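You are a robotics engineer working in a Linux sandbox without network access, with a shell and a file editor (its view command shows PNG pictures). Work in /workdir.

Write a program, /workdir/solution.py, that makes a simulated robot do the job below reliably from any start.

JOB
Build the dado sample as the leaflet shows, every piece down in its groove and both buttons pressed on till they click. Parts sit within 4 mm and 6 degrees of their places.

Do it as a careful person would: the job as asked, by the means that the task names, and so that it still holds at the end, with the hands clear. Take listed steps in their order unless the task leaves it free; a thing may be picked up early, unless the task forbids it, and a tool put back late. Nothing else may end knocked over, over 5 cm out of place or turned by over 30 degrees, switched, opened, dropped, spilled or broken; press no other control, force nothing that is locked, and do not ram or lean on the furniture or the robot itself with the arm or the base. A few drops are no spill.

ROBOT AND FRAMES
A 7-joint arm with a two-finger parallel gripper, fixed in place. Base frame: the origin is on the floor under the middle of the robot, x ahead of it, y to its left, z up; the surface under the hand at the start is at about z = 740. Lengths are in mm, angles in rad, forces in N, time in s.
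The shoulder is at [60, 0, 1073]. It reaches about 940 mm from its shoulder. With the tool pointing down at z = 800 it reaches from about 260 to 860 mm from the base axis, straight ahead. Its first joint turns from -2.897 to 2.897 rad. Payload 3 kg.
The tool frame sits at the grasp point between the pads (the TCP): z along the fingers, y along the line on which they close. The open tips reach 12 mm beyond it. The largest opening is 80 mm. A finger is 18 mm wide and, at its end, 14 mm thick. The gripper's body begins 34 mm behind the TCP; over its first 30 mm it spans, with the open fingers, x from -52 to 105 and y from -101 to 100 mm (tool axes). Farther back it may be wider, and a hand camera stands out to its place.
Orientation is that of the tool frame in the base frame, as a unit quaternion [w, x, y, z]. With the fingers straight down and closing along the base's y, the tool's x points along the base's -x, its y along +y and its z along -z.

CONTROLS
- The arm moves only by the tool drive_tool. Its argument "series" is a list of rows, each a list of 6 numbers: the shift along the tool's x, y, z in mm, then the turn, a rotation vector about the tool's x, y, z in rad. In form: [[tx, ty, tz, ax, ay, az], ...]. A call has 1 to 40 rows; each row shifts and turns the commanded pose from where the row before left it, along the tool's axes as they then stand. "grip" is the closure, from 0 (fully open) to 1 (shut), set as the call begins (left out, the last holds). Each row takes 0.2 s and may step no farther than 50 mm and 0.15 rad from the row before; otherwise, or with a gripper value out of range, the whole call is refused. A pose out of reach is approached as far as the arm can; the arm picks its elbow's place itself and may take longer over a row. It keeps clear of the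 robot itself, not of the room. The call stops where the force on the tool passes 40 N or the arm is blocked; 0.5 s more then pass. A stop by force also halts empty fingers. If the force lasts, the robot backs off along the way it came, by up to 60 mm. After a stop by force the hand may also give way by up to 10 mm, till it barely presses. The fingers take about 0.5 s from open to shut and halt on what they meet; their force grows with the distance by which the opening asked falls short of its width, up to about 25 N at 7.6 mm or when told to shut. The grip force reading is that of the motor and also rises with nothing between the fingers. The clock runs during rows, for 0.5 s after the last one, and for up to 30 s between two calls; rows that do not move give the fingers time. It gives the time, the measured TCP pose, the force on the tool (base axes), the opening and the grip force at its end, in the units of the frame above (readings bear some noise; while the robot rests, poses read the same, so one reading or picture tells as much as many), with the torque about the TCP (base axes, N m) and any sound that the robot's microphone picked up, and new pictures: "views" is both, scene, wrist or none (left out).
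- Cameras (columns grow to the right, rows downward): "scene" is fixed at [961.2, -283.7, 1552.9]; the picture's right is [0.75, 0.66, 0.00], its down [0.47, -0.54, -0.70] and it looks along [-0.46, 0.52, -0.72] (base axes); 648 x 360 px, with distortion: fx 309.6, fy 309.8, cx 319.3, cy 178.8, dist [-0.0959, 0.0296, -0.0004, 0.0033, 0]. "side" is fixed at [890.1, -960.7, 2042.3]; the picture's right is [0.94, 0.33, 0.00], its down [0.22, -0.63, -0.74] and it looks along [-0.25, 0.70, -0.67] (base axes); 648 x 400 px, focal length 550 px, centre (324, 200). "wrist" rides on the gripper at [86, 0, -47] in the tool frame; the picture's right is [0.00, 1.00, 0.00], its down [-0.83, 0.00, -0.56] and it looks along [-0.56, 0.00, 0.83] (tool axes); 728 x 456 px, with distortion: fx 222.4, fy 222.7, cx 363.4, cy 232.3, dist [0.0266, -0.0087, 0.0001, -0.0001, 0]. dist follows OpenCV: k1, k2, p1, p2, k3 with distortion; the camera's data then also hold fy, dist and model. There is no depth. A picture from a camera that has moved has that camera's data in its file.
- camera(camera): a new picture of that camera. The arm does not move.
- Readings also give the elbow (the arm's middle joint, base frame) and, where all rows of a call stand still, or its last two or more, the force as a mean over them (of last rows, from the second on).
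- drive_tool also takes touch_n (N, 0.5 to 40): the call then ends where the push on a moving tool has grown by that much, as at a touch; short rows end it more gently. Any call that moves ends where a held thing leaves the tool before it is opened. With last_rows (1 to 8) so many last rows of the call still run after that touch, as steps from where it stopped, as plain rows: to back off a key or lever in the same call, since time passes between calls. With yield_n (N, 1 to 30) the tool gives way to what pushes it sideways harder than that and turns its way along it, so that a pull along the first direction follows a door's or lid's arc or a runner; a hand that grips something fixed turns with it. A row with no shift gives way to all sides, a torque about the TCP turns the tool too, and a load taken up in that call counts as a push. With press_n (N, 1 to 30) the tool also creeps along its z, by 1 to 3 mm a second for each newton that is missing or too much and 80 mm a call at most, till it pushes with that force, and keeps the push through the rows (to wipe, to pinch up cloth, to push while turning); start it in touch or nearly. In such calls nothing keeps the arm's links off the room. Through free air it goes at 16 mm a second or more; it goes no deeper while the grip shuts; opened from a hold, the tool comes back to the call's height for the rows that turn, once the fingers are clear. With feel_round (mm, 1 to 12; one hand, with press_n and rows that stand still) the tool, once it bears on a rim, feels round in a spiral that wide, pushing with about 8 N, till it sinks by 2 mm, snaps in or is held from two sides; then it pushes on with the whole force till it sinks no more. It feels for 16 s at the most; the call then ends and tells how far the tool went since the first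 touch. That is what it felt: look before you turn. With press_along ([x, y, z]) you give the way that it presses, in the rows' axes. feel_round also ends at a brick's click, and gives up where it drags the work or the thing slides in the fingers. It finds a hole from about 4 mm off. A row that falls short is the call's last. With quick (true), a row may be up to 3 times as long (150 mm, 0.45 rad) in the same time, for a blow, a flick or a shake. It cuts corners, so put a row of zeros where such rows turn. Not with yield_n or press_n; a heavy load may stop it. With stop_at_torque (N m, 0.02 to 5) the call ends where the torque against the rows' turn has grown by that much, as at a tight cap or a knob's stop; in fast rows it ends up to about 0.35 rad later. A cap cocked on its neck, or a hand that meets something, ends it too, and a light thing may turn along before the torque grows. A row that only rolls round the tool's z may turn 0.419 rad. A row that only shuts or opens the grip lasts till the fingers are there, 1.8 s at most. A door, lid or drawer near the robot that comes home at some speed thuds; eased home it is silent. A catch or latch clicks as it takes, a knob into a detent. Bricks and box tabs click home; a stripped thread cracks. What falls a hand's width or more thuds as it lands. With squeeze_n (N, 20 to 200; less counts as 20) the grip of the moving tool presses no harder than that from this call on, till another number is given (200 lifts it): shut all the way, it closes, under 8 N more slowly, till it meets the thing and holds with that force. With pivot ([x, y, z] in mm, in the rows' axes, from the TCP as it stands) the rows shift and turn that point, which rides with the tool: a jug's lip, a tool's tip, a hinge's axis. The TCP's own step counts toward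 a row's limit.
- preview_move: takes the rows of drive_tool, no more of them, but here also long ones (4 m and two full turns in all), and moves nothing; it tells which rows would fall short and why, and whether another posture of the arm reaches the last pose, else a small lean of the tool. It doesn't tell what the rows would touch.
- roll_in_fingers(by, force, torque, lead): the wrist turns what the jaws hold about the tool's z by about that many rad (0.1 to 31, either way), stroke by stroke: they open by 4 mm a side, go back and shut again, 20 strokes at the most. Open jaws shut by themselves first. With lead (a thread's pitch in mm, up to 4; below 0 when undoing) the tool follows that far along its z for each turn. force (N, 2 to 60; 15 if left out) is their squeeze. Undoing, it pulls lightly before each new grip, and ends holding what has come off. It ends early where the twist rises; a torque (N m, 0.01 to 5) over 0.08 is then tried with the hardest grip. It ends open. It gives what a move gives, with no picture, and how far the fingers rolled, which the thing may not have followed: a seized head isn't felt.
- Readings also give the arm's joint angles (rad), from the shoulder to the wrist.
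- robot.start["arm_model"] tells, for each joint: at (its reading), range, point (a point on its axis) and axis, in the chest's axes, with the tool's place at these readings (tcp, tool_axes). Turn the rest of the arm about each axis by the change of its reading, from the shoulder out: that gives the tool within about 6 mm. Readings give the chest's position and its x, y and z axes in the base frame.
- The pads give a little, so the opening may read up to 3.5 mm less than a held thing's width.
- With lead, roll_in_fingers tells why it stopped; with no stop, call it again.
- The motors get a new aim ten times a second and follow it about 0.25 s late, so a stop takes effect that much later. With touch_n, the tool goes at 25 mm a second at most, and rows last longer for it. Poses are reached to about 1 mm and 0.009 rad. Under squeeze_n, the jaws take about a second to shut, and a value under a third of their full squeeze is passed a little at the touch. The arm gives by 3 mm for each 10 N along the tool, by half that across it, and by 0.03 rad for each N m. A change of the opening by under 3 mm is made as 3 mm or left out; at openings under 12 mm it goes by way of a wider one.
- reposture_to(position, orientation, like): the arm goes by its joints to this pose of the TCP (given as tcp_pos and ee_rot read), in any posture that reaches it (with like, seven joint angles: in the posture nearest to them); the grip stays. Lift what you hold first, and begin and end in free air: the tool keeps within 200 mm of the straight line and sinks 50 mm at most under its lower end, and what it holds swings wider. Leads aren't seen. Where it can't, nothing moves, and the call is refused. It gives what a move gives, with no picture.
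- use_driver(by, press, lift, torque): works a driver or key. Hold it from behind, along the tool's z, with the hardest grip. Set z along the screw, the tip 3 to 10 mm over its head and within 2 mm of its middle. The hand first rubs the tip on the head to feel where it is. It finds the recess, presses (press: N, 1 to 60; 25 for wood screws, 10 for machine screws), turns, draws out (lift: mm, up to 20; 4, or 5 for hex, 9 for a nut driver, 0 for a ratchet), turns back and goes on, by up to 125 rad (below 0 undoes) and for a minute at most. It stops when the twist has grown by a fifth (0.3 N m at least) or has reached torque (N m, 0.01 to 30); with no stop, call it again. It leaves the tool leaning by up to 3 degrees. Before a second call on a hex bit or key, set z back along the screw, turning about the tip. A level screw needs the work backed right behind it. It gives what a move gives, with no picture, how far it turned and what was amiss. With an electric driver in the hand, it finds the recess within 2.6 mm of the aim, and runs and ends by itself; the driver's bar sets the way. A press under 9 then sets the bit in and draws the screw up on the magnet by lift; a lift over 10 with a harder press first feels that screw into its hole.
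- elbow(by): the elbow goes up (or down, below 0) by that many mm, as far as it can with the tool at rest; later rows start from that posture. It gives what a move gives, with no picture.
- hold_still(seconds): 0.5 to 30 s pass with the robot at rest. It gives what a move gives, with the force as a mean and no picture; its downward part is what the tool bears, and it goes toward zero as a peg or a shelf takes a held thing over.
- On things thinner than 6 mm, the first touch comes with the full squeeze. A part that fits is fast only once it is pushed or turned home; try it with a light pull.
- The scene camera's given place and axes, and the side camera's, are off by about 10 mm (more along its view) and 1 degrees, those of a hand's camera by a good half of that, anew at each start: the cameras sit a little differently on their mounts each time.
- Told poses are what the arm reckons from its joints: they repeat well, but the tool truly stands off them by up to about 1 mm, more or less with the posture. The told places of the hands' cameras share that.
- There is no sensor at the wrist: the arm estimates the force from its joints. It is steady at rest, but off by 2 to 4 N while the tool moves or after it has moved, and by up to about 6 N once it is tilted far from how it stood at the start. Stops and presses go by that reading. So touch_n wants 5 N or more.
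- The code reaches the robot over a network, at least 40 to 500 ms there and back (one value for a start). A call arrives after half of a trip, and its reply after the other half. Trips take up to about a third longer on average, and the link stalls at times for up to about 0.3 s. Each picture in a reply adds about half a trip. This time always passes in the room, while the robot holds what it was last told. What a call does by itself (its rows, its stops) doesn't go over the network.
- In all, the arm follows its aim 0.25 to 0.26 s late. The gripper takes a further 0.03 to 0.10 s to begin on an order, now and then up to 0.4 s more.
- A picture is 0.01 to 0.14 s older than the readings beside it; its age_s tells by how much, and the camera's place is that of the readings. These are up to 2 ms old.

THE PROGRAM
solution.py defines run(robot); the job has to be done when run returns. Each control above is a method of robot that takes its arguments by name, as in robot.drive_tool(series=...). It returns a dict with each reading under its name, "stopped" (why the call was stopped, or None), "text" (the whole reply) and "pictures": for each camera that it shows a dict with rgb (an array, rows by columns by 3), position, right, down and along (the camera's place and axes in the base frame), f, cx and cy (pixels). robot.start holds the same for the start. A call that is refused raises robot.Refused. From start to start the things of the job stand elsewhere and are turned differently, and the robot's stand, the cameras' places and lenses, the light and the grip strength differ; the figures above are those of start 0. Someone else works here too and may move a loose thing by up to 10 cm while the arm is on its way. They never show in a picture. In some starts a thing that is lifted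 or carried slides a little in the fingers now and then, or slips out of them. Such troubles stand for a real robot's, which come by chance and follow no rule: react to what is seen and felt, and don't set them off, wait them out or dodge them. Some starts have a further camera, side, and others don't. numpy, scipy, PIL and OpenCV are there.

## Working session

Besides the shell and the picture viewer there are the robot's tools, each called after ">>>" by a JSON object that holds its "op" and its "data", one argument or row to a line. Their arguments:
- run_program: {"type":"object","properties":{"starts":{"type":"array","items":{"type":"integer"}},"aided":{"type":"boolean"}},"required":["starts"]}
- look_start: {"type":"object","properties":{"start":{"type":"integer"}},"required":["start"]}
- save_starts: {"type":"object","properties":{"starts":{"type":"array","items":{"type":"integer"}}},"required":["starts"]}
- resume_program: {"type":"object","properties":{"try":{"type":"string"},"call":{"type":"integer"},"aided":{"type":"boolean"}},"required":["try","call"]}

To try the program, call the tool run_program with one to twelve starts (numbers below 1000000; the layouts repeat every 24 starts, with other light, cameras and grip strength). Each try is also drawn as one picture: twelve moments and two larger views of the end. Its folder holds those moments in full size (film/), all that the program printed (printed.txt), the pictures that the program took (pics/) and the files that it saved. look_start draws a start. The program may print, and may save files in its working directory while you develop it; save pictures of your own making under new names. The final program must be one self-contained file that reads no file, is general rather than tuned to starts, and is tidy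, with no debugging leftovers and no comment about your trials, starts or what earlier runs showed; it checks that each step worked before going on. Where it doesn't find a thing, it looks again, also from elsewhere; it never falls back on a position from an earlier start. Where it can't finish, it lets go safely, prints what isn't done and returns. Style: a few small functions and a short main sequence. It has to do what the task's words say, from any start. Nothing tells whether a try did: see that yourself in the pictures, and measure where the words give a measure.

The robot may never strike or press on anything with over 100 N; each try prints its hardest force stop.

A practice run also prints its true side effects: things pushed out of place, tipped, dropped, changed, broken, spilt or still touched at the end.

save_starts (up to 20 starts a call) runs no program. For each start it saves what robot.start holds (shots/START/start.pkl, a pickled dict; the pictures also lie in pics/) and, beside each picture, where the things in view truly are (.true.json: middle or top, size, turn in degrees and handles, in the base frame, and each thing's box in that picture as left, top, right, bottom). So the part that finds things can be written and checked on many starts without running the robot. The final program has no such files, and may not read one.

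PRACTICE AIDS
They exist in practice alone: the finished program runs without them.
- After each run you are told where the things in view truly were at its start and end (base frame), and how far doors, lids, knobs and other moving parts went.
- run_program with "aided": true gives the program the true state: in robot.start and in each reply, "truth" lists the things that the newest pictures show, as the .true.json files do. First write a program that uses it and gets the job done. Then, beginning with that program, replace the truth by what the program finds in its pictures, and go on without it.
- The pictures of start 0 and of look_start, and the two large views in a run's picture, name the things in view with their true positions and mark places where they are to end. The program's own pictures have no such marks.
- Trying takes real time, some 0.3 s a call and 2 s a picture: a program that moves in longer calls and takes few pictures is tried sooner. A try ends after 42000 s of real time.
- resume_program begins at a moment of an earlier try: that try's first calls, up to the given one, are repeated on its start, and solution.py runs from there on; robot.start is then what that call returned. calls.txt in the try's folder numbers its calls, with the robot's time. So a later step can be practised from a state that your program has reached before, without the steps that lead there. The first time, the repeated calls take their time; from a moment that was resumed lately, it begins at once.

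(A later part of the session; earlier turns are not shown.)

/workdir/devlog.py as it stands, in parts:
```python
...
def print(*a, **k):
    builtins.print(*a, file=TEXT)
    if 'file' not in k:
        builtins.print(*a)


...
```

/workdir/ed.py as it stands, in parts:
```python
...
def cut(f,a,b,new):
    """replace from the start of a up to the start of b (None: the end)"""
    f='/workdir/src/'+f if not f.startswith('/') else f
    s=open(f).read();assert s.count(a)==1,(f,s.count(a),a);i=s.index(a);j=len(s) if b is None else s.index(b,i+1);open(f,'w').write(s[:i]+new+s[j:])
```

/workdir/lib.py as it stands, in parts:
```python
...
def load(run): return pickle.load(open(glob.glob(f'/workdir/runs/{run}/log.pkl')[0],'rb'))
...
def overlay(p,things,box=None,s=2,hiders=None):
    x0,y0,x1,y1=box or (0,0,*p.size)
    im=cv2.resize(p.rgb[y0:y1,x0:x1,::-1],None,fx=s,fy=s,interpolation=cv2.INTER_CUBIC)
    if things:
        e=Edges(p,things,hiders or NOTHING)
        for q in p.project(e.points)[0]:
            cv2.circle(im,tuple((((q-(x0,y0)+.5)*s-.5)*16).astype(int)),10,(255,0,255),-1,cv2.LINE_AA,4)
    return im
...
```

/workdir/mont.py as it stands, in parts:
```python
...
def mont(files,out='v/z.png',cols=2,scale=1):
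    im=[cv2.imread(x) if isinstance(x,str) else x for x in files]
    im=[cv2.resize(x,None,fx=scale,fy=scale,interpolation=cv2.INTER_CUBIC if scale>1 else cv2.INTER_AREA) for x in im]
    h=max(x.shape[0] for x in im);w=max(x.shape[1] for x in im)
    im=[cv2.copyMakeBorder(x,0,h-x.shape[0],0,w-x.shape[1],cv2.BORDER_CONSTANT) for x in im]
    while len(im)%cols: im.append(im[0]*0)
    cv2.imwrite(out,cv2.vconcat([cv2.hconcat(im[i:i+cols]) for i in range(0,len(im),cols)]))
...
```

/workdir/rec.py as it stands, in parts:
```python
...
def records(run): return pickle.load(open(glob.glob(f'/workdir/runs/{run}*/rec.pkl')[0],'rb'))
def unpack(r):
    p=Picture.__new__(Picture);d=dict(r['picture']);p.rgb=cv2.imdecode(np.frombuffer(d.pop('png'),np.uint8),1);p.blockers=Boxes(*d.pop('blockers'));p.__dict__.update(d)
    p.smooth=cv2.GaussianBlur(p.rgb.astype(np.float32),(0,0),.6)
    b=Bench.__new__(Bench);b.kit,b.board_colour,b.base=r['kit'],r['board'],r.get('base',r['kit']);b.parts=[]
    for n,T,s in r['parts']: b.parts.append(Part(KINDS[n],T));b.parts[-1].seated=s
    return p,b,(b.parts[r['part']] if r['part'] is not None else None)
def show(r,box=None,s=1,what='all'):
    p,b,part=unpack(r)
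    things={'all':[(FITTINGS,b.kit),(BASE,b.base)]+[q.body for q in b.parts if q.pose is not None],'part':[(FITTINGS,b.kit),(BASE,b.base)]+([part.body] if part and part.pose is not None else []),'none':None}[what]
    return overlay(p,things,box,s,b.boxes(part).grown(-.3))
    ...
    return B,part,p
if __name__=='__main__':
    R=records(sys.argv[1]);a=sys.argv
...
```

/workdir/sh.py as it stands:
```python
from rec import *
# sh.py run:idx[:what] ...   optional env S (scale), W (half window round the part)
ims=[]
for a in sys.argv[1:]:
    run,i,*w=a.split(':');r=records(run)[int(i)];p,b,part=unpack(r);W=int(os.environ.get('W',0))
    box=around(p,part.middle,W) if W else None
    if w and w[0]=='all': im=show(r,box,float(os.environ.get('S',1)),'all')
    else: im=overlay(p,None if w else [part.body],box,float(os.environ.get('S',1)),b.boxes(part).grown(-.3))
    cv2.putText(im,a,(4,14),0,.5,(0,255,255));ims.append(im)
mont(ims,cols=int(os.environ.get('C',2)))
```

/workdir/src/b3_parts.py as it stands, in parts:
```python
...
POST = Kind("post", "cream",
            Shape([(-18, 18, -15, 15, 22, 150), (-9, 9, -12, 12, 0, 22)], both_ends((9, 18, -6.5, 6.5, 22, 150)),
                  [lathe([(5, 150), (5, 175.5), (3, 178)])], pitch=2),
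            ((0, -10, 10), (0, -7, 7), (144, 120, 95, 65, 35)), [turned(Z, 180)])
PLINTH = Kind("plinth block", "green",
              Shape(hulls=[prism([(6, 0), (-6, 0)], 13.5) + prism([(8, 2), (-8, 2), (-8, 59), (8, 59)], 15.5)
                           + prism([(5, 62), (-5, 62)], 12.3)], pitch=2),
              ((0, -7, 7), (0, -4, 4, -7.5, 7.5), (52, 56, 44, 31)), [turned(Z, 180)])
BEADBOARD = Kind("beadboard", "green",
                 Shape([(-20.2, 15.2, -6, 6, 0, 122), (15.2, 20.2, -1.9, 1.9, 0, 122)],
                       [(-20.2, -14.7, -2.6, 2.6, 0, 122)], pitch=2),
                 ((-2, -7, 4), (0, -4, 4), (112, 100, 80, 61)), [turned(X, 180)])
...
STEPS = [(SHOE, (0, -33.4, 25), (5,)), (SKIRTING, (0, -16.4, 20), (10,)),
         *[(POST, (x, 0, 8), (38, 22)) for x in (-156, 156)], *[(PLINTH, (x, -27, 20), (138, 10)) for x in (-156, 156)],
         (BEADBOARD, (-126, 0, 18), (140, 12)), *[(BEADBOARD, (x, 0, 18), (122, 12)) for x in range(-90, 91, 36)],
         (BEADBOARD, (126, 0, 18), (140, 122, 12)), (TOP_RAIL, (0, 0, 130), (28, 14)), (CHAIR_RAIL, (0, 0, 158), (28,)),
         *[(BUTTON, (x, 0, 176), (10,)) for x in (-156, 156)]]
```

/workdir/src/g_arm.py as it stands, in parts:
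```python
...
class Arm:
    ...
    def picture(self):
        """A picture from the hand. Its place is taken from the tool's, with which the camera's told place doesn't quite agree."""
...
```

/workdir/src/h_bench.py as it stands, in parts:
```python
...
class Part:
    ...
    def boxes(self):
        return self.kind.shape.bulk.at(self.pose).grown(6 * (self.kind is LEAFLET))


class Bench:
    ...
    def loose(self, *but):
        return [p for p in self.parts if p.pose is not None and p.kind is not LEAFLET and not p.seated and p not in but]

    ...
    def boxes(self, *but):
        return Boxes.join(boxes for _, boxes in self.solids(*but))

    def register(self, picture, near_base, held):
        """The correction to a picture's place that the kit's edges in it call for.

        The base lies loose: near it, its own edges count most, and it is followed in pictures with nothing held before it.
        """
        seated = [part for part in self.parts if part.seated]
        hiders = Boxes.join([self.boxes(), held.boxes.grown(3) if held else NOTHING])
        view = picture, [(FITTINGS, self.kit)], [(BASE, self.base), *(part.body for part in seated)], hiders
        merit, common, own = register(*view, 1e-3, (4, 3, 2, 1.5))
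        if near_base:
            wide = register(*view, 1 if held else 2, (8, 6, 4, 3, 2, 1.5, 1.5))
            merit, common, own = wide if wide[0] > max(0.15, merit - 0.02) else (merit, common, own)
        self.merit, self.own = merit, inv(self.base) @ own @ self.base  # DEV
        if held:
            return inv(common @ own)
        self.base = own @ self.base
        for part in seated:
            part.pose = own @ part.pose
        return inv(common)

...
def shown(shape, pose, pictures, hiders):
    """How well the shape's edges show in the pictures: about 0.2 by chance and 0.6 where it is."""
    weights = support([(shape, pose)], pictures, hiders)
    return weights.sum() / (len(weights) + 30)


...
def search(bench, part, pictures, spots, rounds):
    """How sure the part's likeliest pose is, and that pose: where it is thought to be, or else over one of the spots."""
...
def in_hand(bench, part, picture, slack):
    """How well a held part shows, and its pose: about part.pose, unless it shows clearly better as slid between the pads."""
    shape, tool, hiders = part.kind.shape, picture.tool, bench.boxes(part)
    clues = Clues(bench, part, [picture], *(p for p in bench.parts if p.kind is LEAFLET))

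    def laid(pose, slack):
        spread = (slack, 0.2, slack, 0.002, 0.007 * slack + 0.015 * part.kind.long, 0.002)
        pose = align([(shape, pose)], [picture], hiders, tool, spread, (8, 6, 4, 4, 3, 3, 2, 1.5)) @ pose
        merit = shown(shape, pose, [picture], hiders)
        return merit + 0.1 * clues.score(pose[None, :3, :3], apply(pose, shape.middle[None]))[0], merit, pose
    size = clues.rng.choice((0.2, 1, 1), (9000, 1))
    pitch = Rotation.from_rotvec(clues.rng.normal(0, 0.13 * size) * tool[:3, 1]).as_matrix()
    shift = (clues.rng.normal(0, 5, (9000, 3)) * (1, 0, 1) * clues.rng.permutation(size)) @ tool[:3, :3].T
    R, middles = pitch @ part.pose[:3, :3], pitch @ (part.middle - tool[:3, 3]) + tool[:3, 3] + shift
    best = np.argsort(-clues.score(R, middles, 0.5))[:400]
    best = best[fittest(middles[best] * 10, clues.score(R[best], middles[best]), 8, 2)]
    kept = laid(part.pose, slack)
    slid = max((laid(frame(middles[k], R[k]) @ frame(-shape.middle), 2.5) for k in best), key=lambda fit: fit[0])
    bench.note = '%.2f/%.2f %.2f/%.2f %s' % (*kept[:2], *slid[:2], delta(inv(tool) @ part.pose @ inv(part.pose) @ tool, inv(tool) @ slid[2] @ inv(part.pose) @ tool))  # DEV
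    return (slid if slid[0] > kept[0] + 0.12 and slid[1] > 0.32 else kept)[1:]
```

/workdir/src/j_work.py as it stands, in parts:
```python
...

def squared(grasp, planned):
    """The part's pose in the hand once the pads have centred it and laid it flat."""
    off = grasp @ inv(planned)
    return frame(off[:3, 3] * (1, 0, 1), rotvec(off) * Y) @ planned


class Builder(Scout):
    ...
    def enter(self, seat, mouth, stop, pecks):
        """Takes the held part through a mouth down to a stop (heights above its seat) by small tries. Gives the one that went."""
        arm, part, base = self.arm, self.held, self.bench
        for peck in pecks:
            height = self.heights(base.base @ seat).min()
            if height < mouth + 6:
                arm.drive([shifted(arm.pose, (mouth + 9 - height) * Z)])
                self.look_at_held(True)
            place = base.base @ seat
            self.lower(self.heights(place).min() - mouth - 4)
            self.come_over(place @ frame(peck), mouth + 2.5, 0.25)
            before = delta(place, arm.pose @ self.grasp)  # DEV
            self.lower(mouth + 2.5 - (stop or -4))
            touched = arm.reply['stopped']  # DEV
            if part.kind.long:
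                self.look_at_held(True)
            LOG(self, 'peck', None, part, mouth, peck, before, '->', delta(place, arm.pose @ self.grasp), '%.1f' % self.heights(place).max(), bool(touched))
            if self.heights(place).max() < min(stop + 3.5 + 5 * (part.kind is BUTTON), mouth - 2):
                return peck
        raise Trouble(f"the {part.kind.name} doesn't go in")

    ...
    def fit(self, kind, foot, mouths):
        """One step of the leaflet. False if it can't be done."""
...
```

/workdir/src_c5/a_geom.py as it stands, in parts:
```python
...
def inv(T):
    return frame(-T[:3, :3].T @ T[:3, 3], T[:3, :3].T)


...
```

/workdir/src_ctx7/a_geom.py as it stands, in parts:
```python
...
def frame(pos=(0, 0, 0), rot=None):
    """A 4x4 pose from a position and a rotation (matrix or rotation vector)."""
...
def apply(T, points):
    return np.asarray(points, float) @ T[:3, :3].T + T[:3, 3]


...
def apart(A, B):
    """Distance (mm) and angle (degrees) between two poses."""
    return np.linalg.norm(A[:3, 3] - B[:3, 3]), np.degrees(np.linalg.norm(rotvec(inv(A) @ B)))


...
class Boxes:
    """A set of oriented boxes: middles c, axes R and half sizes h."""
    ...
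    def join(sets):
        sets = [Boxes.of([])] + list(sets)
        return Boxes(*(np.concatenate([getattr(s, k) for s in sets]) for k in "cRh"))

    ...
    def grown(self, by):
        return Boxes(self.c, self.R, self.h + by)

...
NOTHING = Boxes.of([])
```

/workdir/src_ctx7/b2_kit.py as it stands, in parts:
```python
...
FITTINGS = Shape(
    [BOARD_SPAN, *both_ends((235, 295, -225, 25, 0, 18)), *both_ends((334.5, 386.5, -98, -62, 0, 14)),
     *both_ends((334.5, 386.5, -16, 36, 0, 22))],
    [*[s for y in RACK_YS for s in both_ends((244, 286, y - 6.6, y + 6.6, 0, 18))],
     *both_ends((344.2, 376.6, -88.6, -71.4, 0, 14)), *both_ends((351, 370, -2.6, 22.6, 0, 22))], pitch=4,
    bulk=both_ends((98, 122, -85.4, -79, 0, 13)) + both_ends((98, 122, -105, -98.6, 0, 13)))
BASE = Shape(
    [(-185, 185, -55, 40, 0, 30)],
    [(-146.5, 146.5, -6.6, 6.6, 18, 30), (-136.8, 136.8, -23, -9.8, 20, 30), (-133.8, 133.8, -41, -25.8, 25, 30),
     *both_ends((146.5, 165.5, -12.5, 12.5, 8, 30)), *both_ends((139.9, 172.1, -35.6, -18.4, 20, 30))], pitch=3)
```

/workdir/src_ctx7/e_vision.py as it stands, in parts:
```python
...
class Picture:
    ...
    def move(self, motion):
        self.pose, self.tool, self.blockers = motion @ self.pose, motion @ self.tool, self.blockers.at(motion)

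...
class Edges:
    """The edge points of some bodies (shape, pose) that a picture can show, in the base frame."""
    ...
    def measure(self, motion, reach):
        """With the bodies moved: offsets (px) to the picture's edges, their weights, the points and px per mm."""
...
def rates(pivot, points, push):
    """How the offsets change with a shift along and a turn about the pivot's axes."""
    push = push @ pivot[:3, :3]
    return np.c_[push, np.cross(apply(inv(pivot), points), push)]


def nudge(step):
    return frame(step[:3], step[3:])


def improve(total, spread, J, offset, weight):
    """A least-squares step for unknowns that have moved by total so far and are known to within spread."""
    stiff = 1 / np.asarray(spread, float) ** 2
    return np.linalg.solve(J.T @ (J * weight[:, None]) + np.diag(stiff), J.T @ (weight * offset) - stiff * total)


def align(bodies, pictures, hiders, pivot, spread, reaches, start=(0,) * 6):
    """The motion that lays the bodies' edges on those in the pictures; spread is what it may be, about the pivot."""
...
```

```bash
cd /workdir; export OMP_NUM_THREADS=1; f() { sed -E 's/ [0-9.-]+\/[0-9.-]+ [0-9.-]+\/[0-9.-]+ \[[^]]*\] base/ base/' | cut -c6-150; }; grep -E "after|base  |Trying|peck plint|plan" runs/025_start19/log.txt | f | sed -n '1,60p'; S=1 C=2 python sh.py 025_start19:60:all 025_start19:61:all
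```

```text
 106    plan plint lean 0/-0 gap 12.0/12.0 at [-0.  0. 55.] w16 @(4,-220,31) tilt 0 yaw -0
 165    plan butto lean 10/10 gap 3.6/3.6 at [ 0. -1. 17.] w22 @(-132,-244,9) tilt 0 yaw 90
 225    plan butto lean 35/35 gap 1.4/1.5 at [ 0.  2. 16.] w22 @(-132,-236,9) tilt 0 yaw 150 BLOCKED by bead,bead,bead,post
 225    plan beadb lean -10/-10 gap 6.0/12.0 at [ -1.   0. 115.] w12 @(364,-300,49) tilt 0 yaw 180
 269    plan butto lean 35/35 gap 1.4/1.5 at [ 0.  2. 16.] w22 @(-132,-236,9) tilt 0 yaw 150 BLOCKED by bead,bead,post
 269    plan beadb lean -0/0 gap 10.9/12.0 at [ -2.   0. 115.] w12 @(-516,-276,49) tilt 0 yaw 180
 305    plan butto lean 35/35 gap 1.4/1.5 at [ 0.  2. 16.] w22 @(-132,-236,9) tilt 0 yaw 150 BLOCKED by bead,post
 305    plan beadb lean 0/0 gap 12.0/12.0 at [  0.  -0. 115.] w40 @(-340,-132,61) tilt 0 yaw 90
 349    plan butto lean 35/35 gap 1.4/1.5 at [ 0.  2. 16.] w22 @(-132,-236,9) tilt 0 yaw 150 BLOCKED by post
 349    plan post lean 0/-0 gap 12.0/12.0 at [ -0.   0. 147.] w30 @(404,-172,89) tilt 0 yaw -0
 387    plan butto lean 35/35 gap 1.4/1.5 at [ 0.  2. 16.] w22 @(-132,-236,9) tilt 0 yaw 150
 432    plan shoe  lean 0/0 gap 1.5/1.5 at [52.  0. 18.] w14 @(-0,-33,34) tilt 0 yaw 0
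 501 #37 after shoe  0 0.43 [-0.5 -0.2 0.2|0 4 7] 0.43 0.24 0.26 0.43 0.27 0.40 base 0.52 [-0.4 -0.0 -0.0|-0 0 0]
 501    plan skirt lean 0/0 gap 6.3/2.0 at [55.  0. 38.] w12 @(-0,-16,44) tilt 0 yaw 0
 559 #45 after skirt 0 0.57 [0.5 0.0 -0.3|1 -3 -7] 0.57 0.28 0.18 0.15 base 0.49 [-0.4 0.0 -0.0|-0 0 1]
 559    plan post lean 0/-0 gap 12.0/12.0 at [ -0.   0. 147.] w30 @(-156,-0,97) tilt 0 yaw 0
 630 #49 after post None 0.57 [0.7 -0.2 -0.1|3 -1 -1] 0.57 0.36 0.36 0.35 base 0.41 [-0.3 -0.2 -0.0|-0 0 0]
 630    plan post lean 0/0 gap 12.0/12.0 at [  0.   0. 147.] w36 @(156,-0,97) tilt 0 yaw 0
 685 #53 after post None 0.58 [-0.2 0.6 0.0|4 -2 -0] 0.58 0.05 0.08 0.28 base 0.46 [-0.2 -0.1 -0.0|-0 0 0]
 712    plan plint lean -35/-35 gap 12.0/-15.1 at [ 0. -9. 54.] w31 @(-156,-27,51) tilt 0 yaw 0 BLOCKED by bead
 712    plan beadb lean 0/0 gap 12.0/12.0 at [  0.   0. 115.] w40 @(-468,-156,49) tilt 0 yaw -90
 758    plan plint lean -35/-35 gap 12.0/2.1 at [ 0. -9. 54.] w31 @(-156,-27,51) tilt 0 yaw 0
 812    peck plint 138 (0, 0, 0) [0.3 -0.2 140.2|-1 1 0] -> [0.3 -2.0 13.6|-2 4 1] 13.6 False
 830    peck plint 10 (0, 0, 0) [0.0 0.2 13.1|2 -2 -1] -> [0.2 0.1 9.8|1 -4 -2] 9.8 True
 838    peck plint 10 (0.0, 0.5, 0) [-0.1 0.6 12.2|1 -2 -0] -> [-0.3 0.6 9.8|-0 -4 -1] 9.8 True
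 845    peck plint 10 (0.0, -0.5, 0) [-0.3 -0.5 12.6|0 -2 -2] -> [-0.0 -0.7 9.7|-1 -3 -3] 9.8 True
 865    peck plint 10 (0.7, 0.0, 0) [0.9 -0.0 12.7|-0 -2 -0] -> [1.0 0.4 9.8|-0 -2 -0] 9.8 True
 872    peck plint 10 (-0.7, 0.0, 0) [-0.6 0.1 12.6|-1 -2 -2] -> [-1.3 -0.0 8.6|-1 -2 -2] 8.7 True
 892    peck plint 10 (0.0, 1.0, 0) [0.2 1.3 12.6|-1 -2 -1] -> [0.3 1.3 9.8|-2 -3 -3] 9.9 True
 900    peck plint 10 (0.0, -1.0, 0) [-0.1 -1.1 12.3|-1 -3 -2] -> [0.1 -1.0 9.8|-1 -3 -2] 9.9 True
 918    peck plint 10 (1.4, 0.0, 0) [1.2 -0.1 12.6|-1 -2 -0] -> [1.4 0.1 9.8|-1 -2 -0] 9.9 True
 924    peck plint 10 (-1.4, 0.0, 0) [-1.5 0.2 12.7|-1 -3 -2] -> [-1.9 -0.0 9.1|-1 -3 -2] 9.2 True
 931    peck plint 10 (0.0, 1.6, 0) [0.2 1.7 12.7|-1 -3 -1] -> [0.3 1.7 10.2|-1 -3 -1] 10.3 True
 942    peck plint 10 (0.0, -1.6, 0) [-0.1 -1.6 12.6|-1 -3 -2] -> [-0.1 -1.7 10.0|-1 -3 -2] 10.1 True
 951    peck plint 10 (2.2399999999999998, 0.0, 0) [2.3 -0.2 12.2|-2 -4 0] -> [2.0 -0.1 10.1|-2 -4 0] 10.1 True
 958    peck plint 10 (-2.2399999999999998, 0.0, 0) [-2.1 -0.2 12.1|-2 -3 -2] -> [-2.1 -0.2 9.0|-2 -3 -2] 9.0 True
g again: the plinth block doesn't go in
 988 #75 base  0.53 [-0.0 -0.1 -0.0|0 0 0]
 991 #76 base  0.51 [-0.0 -0.1 -0.0|-0 0 1]
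1031    plan plint None
g again: there is no way to take the plinth block
1060 #83 base  0.51 [0.0 -0.1 -0.0|-0 0 0]
1064 #84 base  0.49 [-0.0 -0.0 -0.0|-0 0 1]
1083    plan plint None
g again: there is no way to take the plinth block
1111 #88 base  0.51 [0.0 0.1 -0.0|-0 0 0]
1115 #89 base  0.51 [-0.1 -0.1 -0.0|-0 0 1]
1134    plan plint None
g again: there is no way to take the plinth block
1160 #93 base  0.53 [0.0 -0.0 -0.0|-0 0 1]
1164 #94 base  0.50 [-0.0 -0.0 -0.0|-0 0 0]
1184    plan plint None
g again: there is no way to take the plinth block
1212 #98 base  0.50 [0.0 -0.0 -0.0|-0 0 -0]
1216 #99 base  0.49 [-0.0 -0.1 -0.0|-0 0 1]
1235    plan plint None
g again: there is no way to take the plinth block
```

View /workdir/v/z.png

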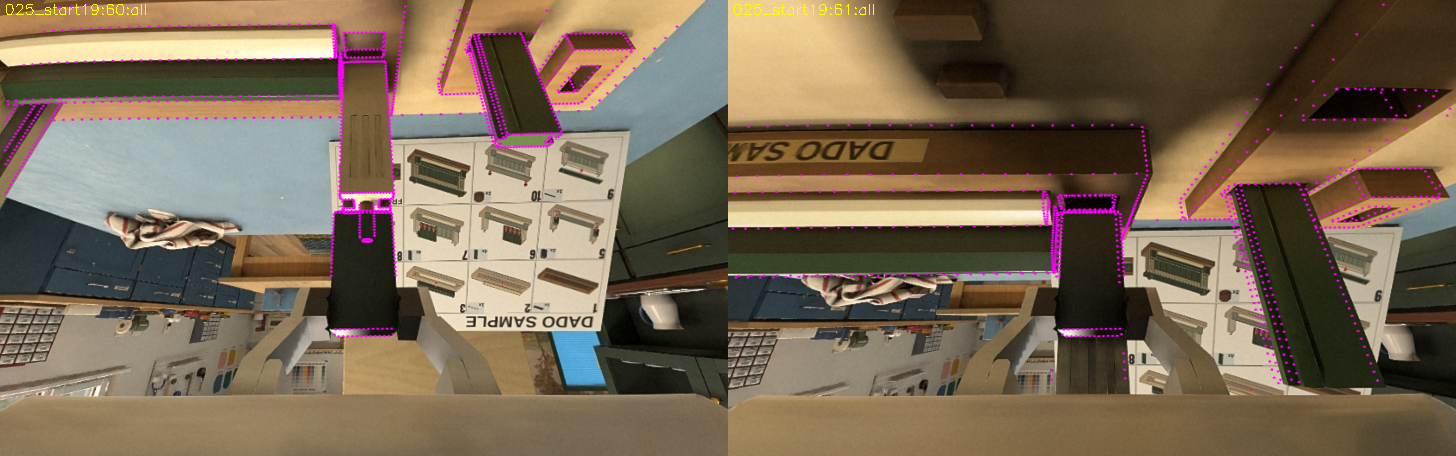

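```bash
cd /workdir; export OMP_NUM_THREADS=1; cat > t40.py <<'E'
from rec import *
ims=[]
for a in sys.argv[1:]:
    run,i=a.split(':');r=records(run)[int(i)];p,b,part=unpack(r)
    box=(290,115,470,265)
    p.rgb=(255*(p.rgb/255.)**.5).astype(np.uint8)
    ims+=[overlay(p,None,box,4),show(r,box,4,'all')]
mont(ims,cols=2)
E
python t40.py 025_start19:62
```

```text
(no output)
```

View /workdir/v/z.png

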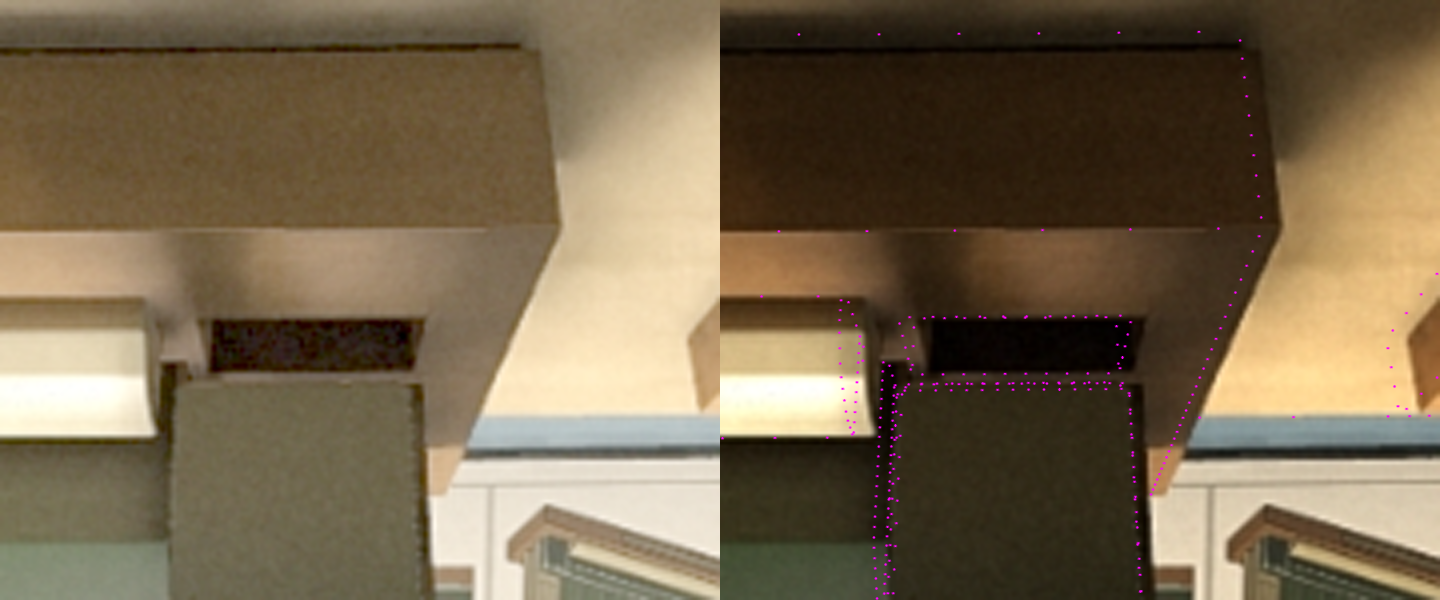

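```bash
cd /workdir; export OMP_NUM_THREADS=1; cat > t41.py <<'E'
from rec import *
# lateral offset of held parts in the picture, with a free lateral fit
for run in sys.argv[1:]:
    R=records(run);out={}
    for i,r in enumerate(R):
        if r['tag']!='held': continue
        p,b,part=unpack(r)
        if part.kind not in (PLINTH,POST,BEADBOARD): continue
        m=align([part.body],[p],b.boxes(part),p.tool,(.3,3,.3,.002,.002,.002),(8,6,4,3,2,1.5))
        s=shown(part.kind.shape,m@part.pose,[p],b.boxes(part))
        if s>.35: out.setdefault(part.kind.name[:3],[]).append('%d:%.1f'%(i,(inv(p.tool)@m@p.tool)[1,3]))
    print(run,R[-1]['mount'][:3,3].round(1),*('\n  %s %s'%(k,' '.join(v[:12])) for k,v in out.items()))
E
python t41.py 025_start19 025_start0 025_start14 025_start7 025_start12 025_start18
```

```text
025_start19 [  1.1   8.5 -10.6] 
  pli 11:0.1 60:0.1 61:0.1 62:0.0 63:-0.0 64:-0.0 65:0.0 66:0.2 67:-0.0 69:-0.0 70:0.1 71:-0.0 
  bea 23:0.2 25:0.0 27:0.1 58:0.1 
  pos 29:0.1 47:0.0 48:0.0 51:0.0 52:0.0
025_start0 [-5.1  3.7  9. ] 
  pos 16:-0.0 17:0.0 20:-0.1 21:-0.0 
  bea 27:-0.0 41:-0.0 58:-0.0 72:-0.0 79:0.0 84:-0.0 85:0.0 88:-0.0 89:-0.0 92:0.0 93:0.0 96:-0.0 
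  pli 29:-0.0 34:-0.0 35:-0.1 48:-0.0 49:0.0 50:0.0 51:-0.0 52:-0.0 53:0.0 54:-0.1 55:0.0
025_start14 [-5.1  0.9 -0.9] 
  pli 11:-0.0 38:0.0 39:-0.1 40:-0.0 41:0.0 49:-0.0 54:0.1 55:0.0 56:-0.2 57:-0.1 
  pos 25:-0.1 26:-0.1 29:-0.0 30:-0.0 
  bea 36:-0.0 47:0.0 60:0.0 61:0.0 66:0.0 74:0.0 81:0.1 84:-0.0 87:0.1 88:-0.0 89:0.6 90:0.1
025_start7 [-2.8  2.7 13.1] 
  pos 22:-0.1 23:-0.0 26:-0.0 27:-0.0 
  pli 39:-0.0 40:-0.0 41:0.0 42:-0.0 43:-0.0 44:-0.0 45:0.0 46:0.0 47:-0.0 48:-0.1 49:0.1 50:0.0
025_start12 [ 1.1 -5.3 -4.6] 
  pos 20:0.0 21:-0.0 24:-0.0 25:-0.0 
  bea 31:-0.0 45:-0.0 60:0.0 
  pli 38:-0.2 47:-0.0 52:-0.1 57:0.0
025_start18 [ 1.9 -2.4 -2.3] 
  pos 20:-0.0 21:-0.0 24:-0.0 25:-0.0 
  bea 31:0.0 44:-0.0 55:0.0 60:0.0 61:-0.0 64:0.0 65:-0.0 68:0.0 69:0.0 72:-0.0 73:0.0 76:0.0 
  pli 33:0.1 38:-0.1 46:0.0 51:-0.0 52:-0.0
```

```bash
cd /workdir; export OMP_NUM_THREADS=1; cat > t42.py <<'E'
from rec import *
import re
# ground truth for registration: told tool pose at the end of the peck that went in
def cases(run):
    R=records(run);lines=open(glob.glob(f'runs/{run}*/log.txt')[0]).read().split('\n');out=[];pics=[]
    for l in lines:
        m=re.search(r'#(\d+) held',l)
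        if m: pics.append(int(m[1]))
        if ' plan ' in l or 'Trying' in l: pics=[]
        m=re.search(r'peck (\w+) +(\d+) .*-> \[(\S+) (\S+) (\S+)\|(\S+) (\S+) (\S+)\]',l)
        if m and pics: last=(pics[:],np.array([float(x) for x in m.groups()[2:]]))
        if ' after ' in l and pics and last[0]==pics:
            r=R[pics[-1]];p,b,part=unpack(r)
            if part.kind in (POST,PLINTH,BEADBOARD):
                foot=min((f for k,f,_ in STEPS if k is part.kind),key=lambda f:np.linalg.norm(apply(b.base,f)-part.middle))
                like=min(part.kind.alike,key=lambda L:apart(b.base@frame(foot)@L,part.pose)[1])
                place=b.base@frame(foot)@like;d=last[1]
                told=inv(r['drift'])@place@frame(d[:3],d[3:]/1000)@inv(r['grasp'])
                for i in pics: out.append((run,i,i==pics[0],foot,like,told,R[i]))
            pics=[]
    return out
if __name__=='__main__':
    C=sum((cases('025_start%d'%s) for s in (0,7,12,14,15,16,18,19)),[])
    R=records('025_start19')
    C+=[('025_start19',i,i==60,(-156,-27,20),np.eye(4),None,R[i]) for i in range(60,66)]
    pickle.dump(C,open('cache/regcases.pkl','wb'));print(len(C))
E
python t42.py; cat > t43.py <<'E'
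from rec import *
C=pickle.load(open('cache/regcases.pkl','rb'))
def raw(r):
    p,b,part=unpack(r);p.move(inv(r['drift']));part.pose=p.tool@r['grasp'];return p,b,part
def err(c,drift,b):
    run,i,first,foot,like,told,r=c
    if told is None: return (inv(b.base)@drift@b.base@frame(foot))[:3,3]-foot
    return apply(inv(b.base),apply(drift@told@r['grasp'],like[:3,3]))-foot
def report(name,method,show=False):
    E={}
    for c in C:
        p,b,part=raw(c[-1]);merit,drift=method(p,b,part,c);e=err(c,drift,b)
        if c[5] is None: E.setdefault('x',[]).append('%.1f,%.1f(%.2f)'%(*e[:2],merit));continue
        E.setdefault((part.kind.name[:3],c[2]),[]).append(e)
        if show and np.abs(e[:2]).max()>1.2: print('   ',c[0],c[1],part.kind.name[:3],c[2],e.round(1),'%.2f'%merit)
    print(name,' '.join(E.pop('x')))
    print('   ',' | '.join('%s%s n%d rms %.2f %.2f max %.1f %.1f'%(k[0],'^' if k[1] else '_',len(v),*np.sqrt((np.array(v)**2).mean(0))[:2],*np.abs(v).max(0)[:2]) for k,v in sorted(E.items())),flush=True)
if __name__=='__main__':
    report('now',lambda p,b,part,c:(0,b.register(p,True,part)),True)
E
python t43.py
```

```text
124
    025_start14 150 bea True [1.4 0.2 0.5] 0.00
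    025_start15 27 pos True [1.6 0.6 0.8] 0.00
    025_start15 28 pos False [1.3 0.6 0.8] 0.00
    025_start15 30 pos False [ 1.4 -0.5  1.2] 0.00
now 2.8,-0.3(0.00) 0.6,0.5(0.00) 1.1,0.2(0.00) 0.8,0.4(0.00) 1.1,0.3(0.00) 1.4,0.4(0.00)
    bea_ n26 rms 0.29 0.34 max 0.6 0.8 | bea^ n24 rms 0.51 0.35 max 1.4 0.7 | pli_ n24 rms 0.35 0.63 max 0.6 1.1 | pli^ n9 rms 0.47 0.42 max 0.9 0.8 | pos_ n20 rms 0.65 0.27 max 1.4 0.6 | pos^ n15 rms 0.54 0.41 max 1.6 0.8
```

```bash
cd /workdir; export OMP_NUM_THREADS=1; cat > t44.py <<'E'
from t43 import *
def reg(picture, fixed, loose, hiders, slack, reaches, seeds, cs=0.5, wseat=1.0, focus=None, rad=1e4):
    groups=[Edges(picture, bodies, hiders) for bodies in (fixed, loose[:1], loose[1:] or loose[:1])]
    spread, pivots = [cs] * 3 + [0.0015] * 3 + [slack, slack, 1e-3, 1e-5, 1e-5, slack / 200], (picture.tool, loose[0][1])
    out=[]
    for seed in seeds:
        total=np.zeros(12);total[:3]=picture.tool[:3,:3].T@loose[0][1][:3,:3]@seed
        common, own = (pivot @ nudge(part) @ inv(pivot) for pivot, part in zip(pivots, total.reshape(2, 6)))
        for reach in reaches:
            rows = [];tot=[]
            for edges, motion, is_loose,w in zip(groups, (common, common @ own, common@own), (0, 1,1),(1,1,wseat)):
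                offset, weight, points, push = edges.measure(motion, reach)
                ww=w*(1 if focus is None else 0.5+2/(1+(np.linalg.norm(points-focus,axis=1)/rad)**2))*np.ones(len(weight))
                rows.append((np.c_[rates(pivots[0], points, push), is_loose * rates(pivots[1], points, push)], offset, weight*ww));tot.append(ww)
            total += improve(total, spread, *map(np.concatenate, zip(*rows)))
            common, own = (pivot @ nudge(part) @ inv(pivot) for pivot, part in zip(pivots, total.reshape(2, 6)))
        out.append((sum(r[2].sum() for r in rows)/(sum(t.sum() for t in tot)+100),common,own))
    return max(out,key=lambda f:f[0])
def make(slack=1,reaches=(8,6,4,3,2,1.5,1.5),seeds=[(0,0,0)],cs=.5,wseat=1,rad=None):
    def m(p,b,part,c):
        hiders=Boxes.join([b.boxes(),part.boxes.grown(3)])
        merit,common,own=reg(p,[(FITTINGS,b.kit)],[(BASE,b.base),*(q.body for q in b.parts if q.seated)],hiders,slack,reaches,seeds,cs,wseat,None if rad is None else apply(b.base,c[3]),rad)
        return merit,inv(common@own)
    return m
S3=[(0,0,0),(2.5,0,0),(-2.5,0,0)]
S5=S3+[(0,2,0),(0,-2,0)]
if __name__=='__main__':
  for name in sys.argv[1:]: report(name,eval('make(%s)'%name))
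E
(python t44.py "" "seeds=S3" "seeds=S5,cs=1" "reaches=(12,12,8,8,6,6,4,4,3,2,1.5)" > o1.txt &  python t44.py "seeds=S3,wseat=.3" "seeds=S3,wseat=.3,rad=40" "seeds=S3,wseat=.1,cs=1" "seeds=S3,rad=40" > o2.txt; wait); cat o1.txt o2.txt
```

```text
 2.8,-0.3(0.31) 0.6,0.5(0.17) 1.1,0.2(0.18) 0.8,0.4(0.17) 1.1,0.3(0.17) 1.4,0.4(0.18)
    bea_ n26 rms 0.29 0.34 max 0.6 0.8 | bea^ n24 rms 0.51 0.35 max 1.4 0.7 | pli_ n24 rms 0.35 0.63 max 0.6 1.1 | pli^ n9 rms 0.47 0.42 max 0.9 0.8 | pos_ n20 rms 0.65 0.27 max 1.4 0.6 | pos^ n15 rms 0.54 0.41 max 1.6 0.8
seeds=S3 3.3,-0.1(0.47) 3.1,1.6(0.34) 3.2,1.6(0.35) 3.3,1.4(0.36) 3.1,1.8(0.35) 3.1,1.6(0.37)
    bea_ n26 rms 0.46 0.34 max 1.5 0.8 | bea^ n24 rms 0.49 0.36 max 0.9 0.7 | pli_ n24 rms 0.29 0.79 max 0.6 1.3 | pli^ n9 rms 0.47 0.42 max 0.9 0.8 | pos_ n20 rms 0.68 0.28 max 1.4 0.6 | pos^ n15 rms 0.56 0.41 max 1.5 0.8
seeds=S5,cs=1 3.2,-0.3(0.49) 3.1,1.4(0.35) 3.2,1.4(0.36) 3.3,1.2(0.38) 3.2,1.5(0.35) 3.2,1.3(0.37)
    bea_ n26 rms 0.53 0.34 max 1.5 0.8 | bea^ n24 rms 0.56 0.35 max 1.4 0.7 | pli_ n24 rms 0.27 0.74 max 0.6 1.5 | pli^ n9 rms 0.47 0.41 max 0.9 0.8 | pos_ n20 rms 0.62 0.28 max 1.2 0.6 | pos^ n15 rms 0.52 0.41 max 1.4 0.8
reaches=(12,12,8,8,6,6,4,4,3,2,1.5) 3.3,-0.1(0.48) 3.1,1.3(0.35) 3.3,1.2(0.35) 3.3,1.2(0.38) 3.3,1.1(0.33) 3.2,1.4(0.38)
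    bea_ n26 rms 0.39 0.34 max 0.8 0.8 | bea^ n24 rms 0.54 0.36 max 1.5 0.7 | pli_ n24 rms 0.37 0.67 max 0.7 1.5 | pli^ n9 rms 0.48 0.41 max 1.0 0.8 | pos_ n20 rms 0.65 0.28 max 1.4 0.6 | pos^ n15 rms 0.55 0.41 max 1.6 0.8
seeds=S3,wseat=.3 3.3,-0.0(0.44) 2.9,1.9(0.37) 3.1,1.8(0.35) 3.1,1.8(0.38) 3.0,1.9(0.35) 3.0,1.8(0.38)
    bea_ n26 rms 0.51 0.35 max 1.4 0.8 | bea^ n24 rms 0.58 0.36 max 1.4 0.7 | pli_ n24 rms 0.28 0.62 max 0.6 1.2 | pli^ n9 rms 0.48 0.49 max 0.9 1.0 | pos_ n20 rms 0.65 0.27 max 1.5 0.6 | pos^ n15 rms 0.53 0.39 max 1.6 0.8
seeds=S3,wseat=.3,rad=40 3.3,0.0(0.39) 3.0,1.8(0.35) 3.1,1.9(0.34) 3.1,1.7(0.37) 3.0,2.0(0.36) 3.0,1.9(0.38)
    bea_ n26 rms 0.47 0.35 max 1.1 0.8 | bea^ n24 rms 0.54 0.37 max 1.3 0.7 | pli_ n24 rms 0.28 0.64 max 0.6 1.2 | pli^ n9 rms 0.48 0.46 max 0.9 1.0 | pos_ n20 rms 0.68 0.26 max 1.5 0.6 | pos^ n15 rms 0.55 0.37 max 1.6 0.7
seeds=S3,wseat=.1,cs=1 3.4,-0.1(0.47) 2.8,2.1(0.36) 3.0,1.9(0.36) 3.1,1.9(0.39) 3.0,2.1(0.37) 3.0,2.0(0.38)
    bea_ n26 rms 0.50 0.35 max 1.4 0.8 | bea^ n24 rms 0.52 0.38 max 1.2 0.8 | pli_ n24 rms 0.29 0.53 max 0.7 1.1 | pli^ n9 rms 0.45 0.57 max 0.8 1.1 | pos_ n20 rms 0.59 0.27 max 1.2 0.6 | pos^ n15 rms 0.49 0.38 max 1.5 0.8
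seeds=S3,rad=40 3.3,-0.1(0.41) 3.1,1.4(0.33) 3.2,1.6(0.32) 3.3,1.3(0.35) 3.1,1.8(0.33) 3.1,1.6(0.35)
    bea_ n26 rms 0.45 0.34 max 1.5 0.8 | bea^ n24 rms 0.49 0.36 max 0.9 0.7 | pli_ n24 rms 0.33 0.91 max 0.6 1.4 | pli^ n9 rms 0.45 0.41 max 0.9 0.7 | pos_ n20 rms 0.70 0.28 max 1.5 0.6 | pos^ n15 rms 0.56 0.40 max 1.6 0.8
```

```bash
cd /workdir; cp -r src src_ctx8
python - <<'E'
from ed import *
cut('h_bench.py','        merit, common, own = register(*view, 1e-3, (4, 3, 2, 1.5))','        self.merit, self.own','''        slack = (1 if held else 2) if near_base else 1e-3
        near = register(*view, 1e-3, (4, 3, 2, 1.5))
        wide = max((register(*view, slack, (*first, 4, 3, 2, 1.5, 1.5)) for first in ((8, 6), (12, 12, 8, 8, 6, 6, 4))), key=lambda fit: fit[0])
        merit, common, own = wide if wide[0] > max(0.15, near[0] - 0.02) else near
''')
cut('h_bench.py','''    size = clues.rng.choice((0.2, 1, 1), (9000, 1))''','''    pitch = Rotation''','''    in_sight, in_all = (len(Edges(picture, [part.body], boxes).points) for boxes in (hiders, NOTHING))
    if in_sight < 0.6 * in_all:
        bench.note = 'hidden'  # DEV
        return 0, part.pose
    size = clues.rng.choice((0.2, 1, 1), (9000, 1))
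''')
cut('j_work.py','PECKS = ','\n\ndef squared','''PECKS = [(0.5 * k ** 0.5 * np.sin(2.4 * k), 0.5 * k ** 0.5 * np.cos(2.4 * k), 0) for k in (0, *range(2, 25))]  # a sunflower
''')
E
sed -i "s/part, mouth, peck, before/part, mouth, np.round(peck[:2], 1), before/" src/j_work.py; ./build.sh devlog.py tmain.py; cat lib.py | head -30; cat t7.py | head -20
cat > t45.py <<'E'
from rec import *
for run in ('025_start0','025_start14','025_start18'):
    out={}
    for i,r in enumerate(records(run)):
        if r['tag']!='held': continue
        p,b,part=unpack(r)
        a,c=(len(Edges(p,[part.body],x).points) for x in (b.boxes(part),NOTHING))
        if a<.95*c: out.setdefault(part.kind.name[:4],[]).append('%.2f'%(a/c))
    print(run,{k:' '.join(sorted(set(v))) for k,v in out.items()})
E
OMP_NUM_THREADS=1 python t45.py
```

```text
import pickle,glob,json,time,sys,os
from mont import mont
for n in ['a_geom','b_shapes','b2_kit','b3_parts','c_arm','e_vision','f_find','g_arm','h_bench','i_plan','j_work']:
    if os.path.exists(f'/workdir/src/{n}.py'): exec(compile(open(f'/workdir/src/{n}.py').read(),f'src/{n}.py','exec'))
np.set_printoptions(suppress=True,precision=2,linewidth=200)
def load(run): return pickle.load(open(glob.glob(f'/workdir/runs/{run}/log.pkl')[0],'rb'))
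def survey(s): return load(f'00[89]_start{s}')
def tcp(r):
    q=r['ee_rot']; return frame(r['tcp_pos'],Rotation.from_quat([*q[1:],q[0]]).as_matrix())
def wpics(log):
    out=[]
    for r in log:
        if 'wrist' not in r['pictures']: continue
        out.append(Picture(r['pictures']['wrist'],tcp(r),r['gripper_width']))
    return out
def truth(s):
    th={}
    for f in glob.glob(f'/workdir/shots/{s}/pics/*.true.json'):
        for t in json.load(open(f))['things']: th[(t['name'],tuple(t['centre']))]=t
    return list(th.values())
def truekit(s):
    t=[t for t in truth(s) if t['name']=='skirting board'][0]
    return frame((*t['centre'][:2],752),np.radians(t['yaw'])*Z)@frame((0,92,0))
def overlay(p,things,box=None,s=2,hiders=None):
    x0,y0,x1,y1=box or (0,0,*p.size)
    im=cv2.resize(p.rgb[y0:y1,x0:x1,::-1],None,fx=s,fy=s,interpolation=cv2.INTER_CUBIC)
    if things:
        e=Edges(p,things,hiders or NOTHING)
        for q in p.project(e.points)[0]:
            cv2.circle(im,tuple((((q-(x0,y0)+.5)*s-.5)*16).astype(int)),10,(255,0,255),-1,cv2.LINE_AA,4)
from lib import *
NAME={POST:'fluted post',PLINTH:'plinth block',SHOE:'shoe moulding',TOP_RAIL:'grooved top rail',CHAIR_RAIL:'chair rail',SKIRTING:'skirting board',BUTTON:'x',LEAFLET:'x'}
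def setup(s):
    P,m,K=calibrated(s)
    b=Bench(K,P)
    b.parts=[Part(BEADBOARD,K@frame((x,y,0))) for x in(-265,265) for y in RACK_YS]
    return P,K,b
STORE={SKIRTING:(0,-92,0),SHOE:(0,-136,0),TOP_RAIL:(0,-184,0),CHAIR_RAIL:(0,-238.5,0)}
if __name__=='__main__':
  for s in map(int,sys.argv[1:]):
    P,K,b=setup(s);t0=time.time();TR=pickle.load(open(f'cache/true{s}.pkl','rb'))
    print('==',s,end=' ')
    for k in (LEAFLET,SKIRTING,CHAIR_RAIL,TOP_RAIL,SHOE,POST,POST,PLINTH,PLINTH,BUTTON,BUTTON):
        pass
        spots=b.spots(k)
        p=Part(k,K@frame(STORE[k]) if k in STORE else None);sc,p.pose=search(b,p,P,spots,5);b.parts.append(p)
        e=min([np.linalg.norm(p.middle-t['centre']) for t in truth(s) if t['name']==NAME[k]],default=-1)
        same=any(k.same(p.pose,T,6,12) for n,T in TR if n==k.name)
        print(k.name[:2],'' if same or k is LEAFLET else '~' if 0<=e<8 else apply(inv(K),p.middle).round()[:2],'%.1f'%sc,'' if abs(p.pose[2,2])>.999 and k is not BUTTON or p.pose[2,2]>.999 or k is LEAFLET else 'T%.0f'%np.degrees(np.arccos(p.pose[2,2])),end='|')
    print(round(time.time()-t0),flush=True)
025_start0 {'bead': '0.00 0.04 0.07 0.08 0.09 0.10 0.18 0.27 0.29 0.43 0.87 0.88 0.89 0.90 0.91 0.92 0.93'}
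025_start14 {'shoe': '0.89', 'skir': '0.90', 'bead': '0.00 0.02 0.04 0.06 0.07 0.08 0.09 0.10 0.11 0.12 0.39 0.41 0.88'}
025_start18 {'skir': '0.94', 'bead': '0.00 0.03 0.27 0.28 0.30 0.88', 'top ': '0.76'}
```

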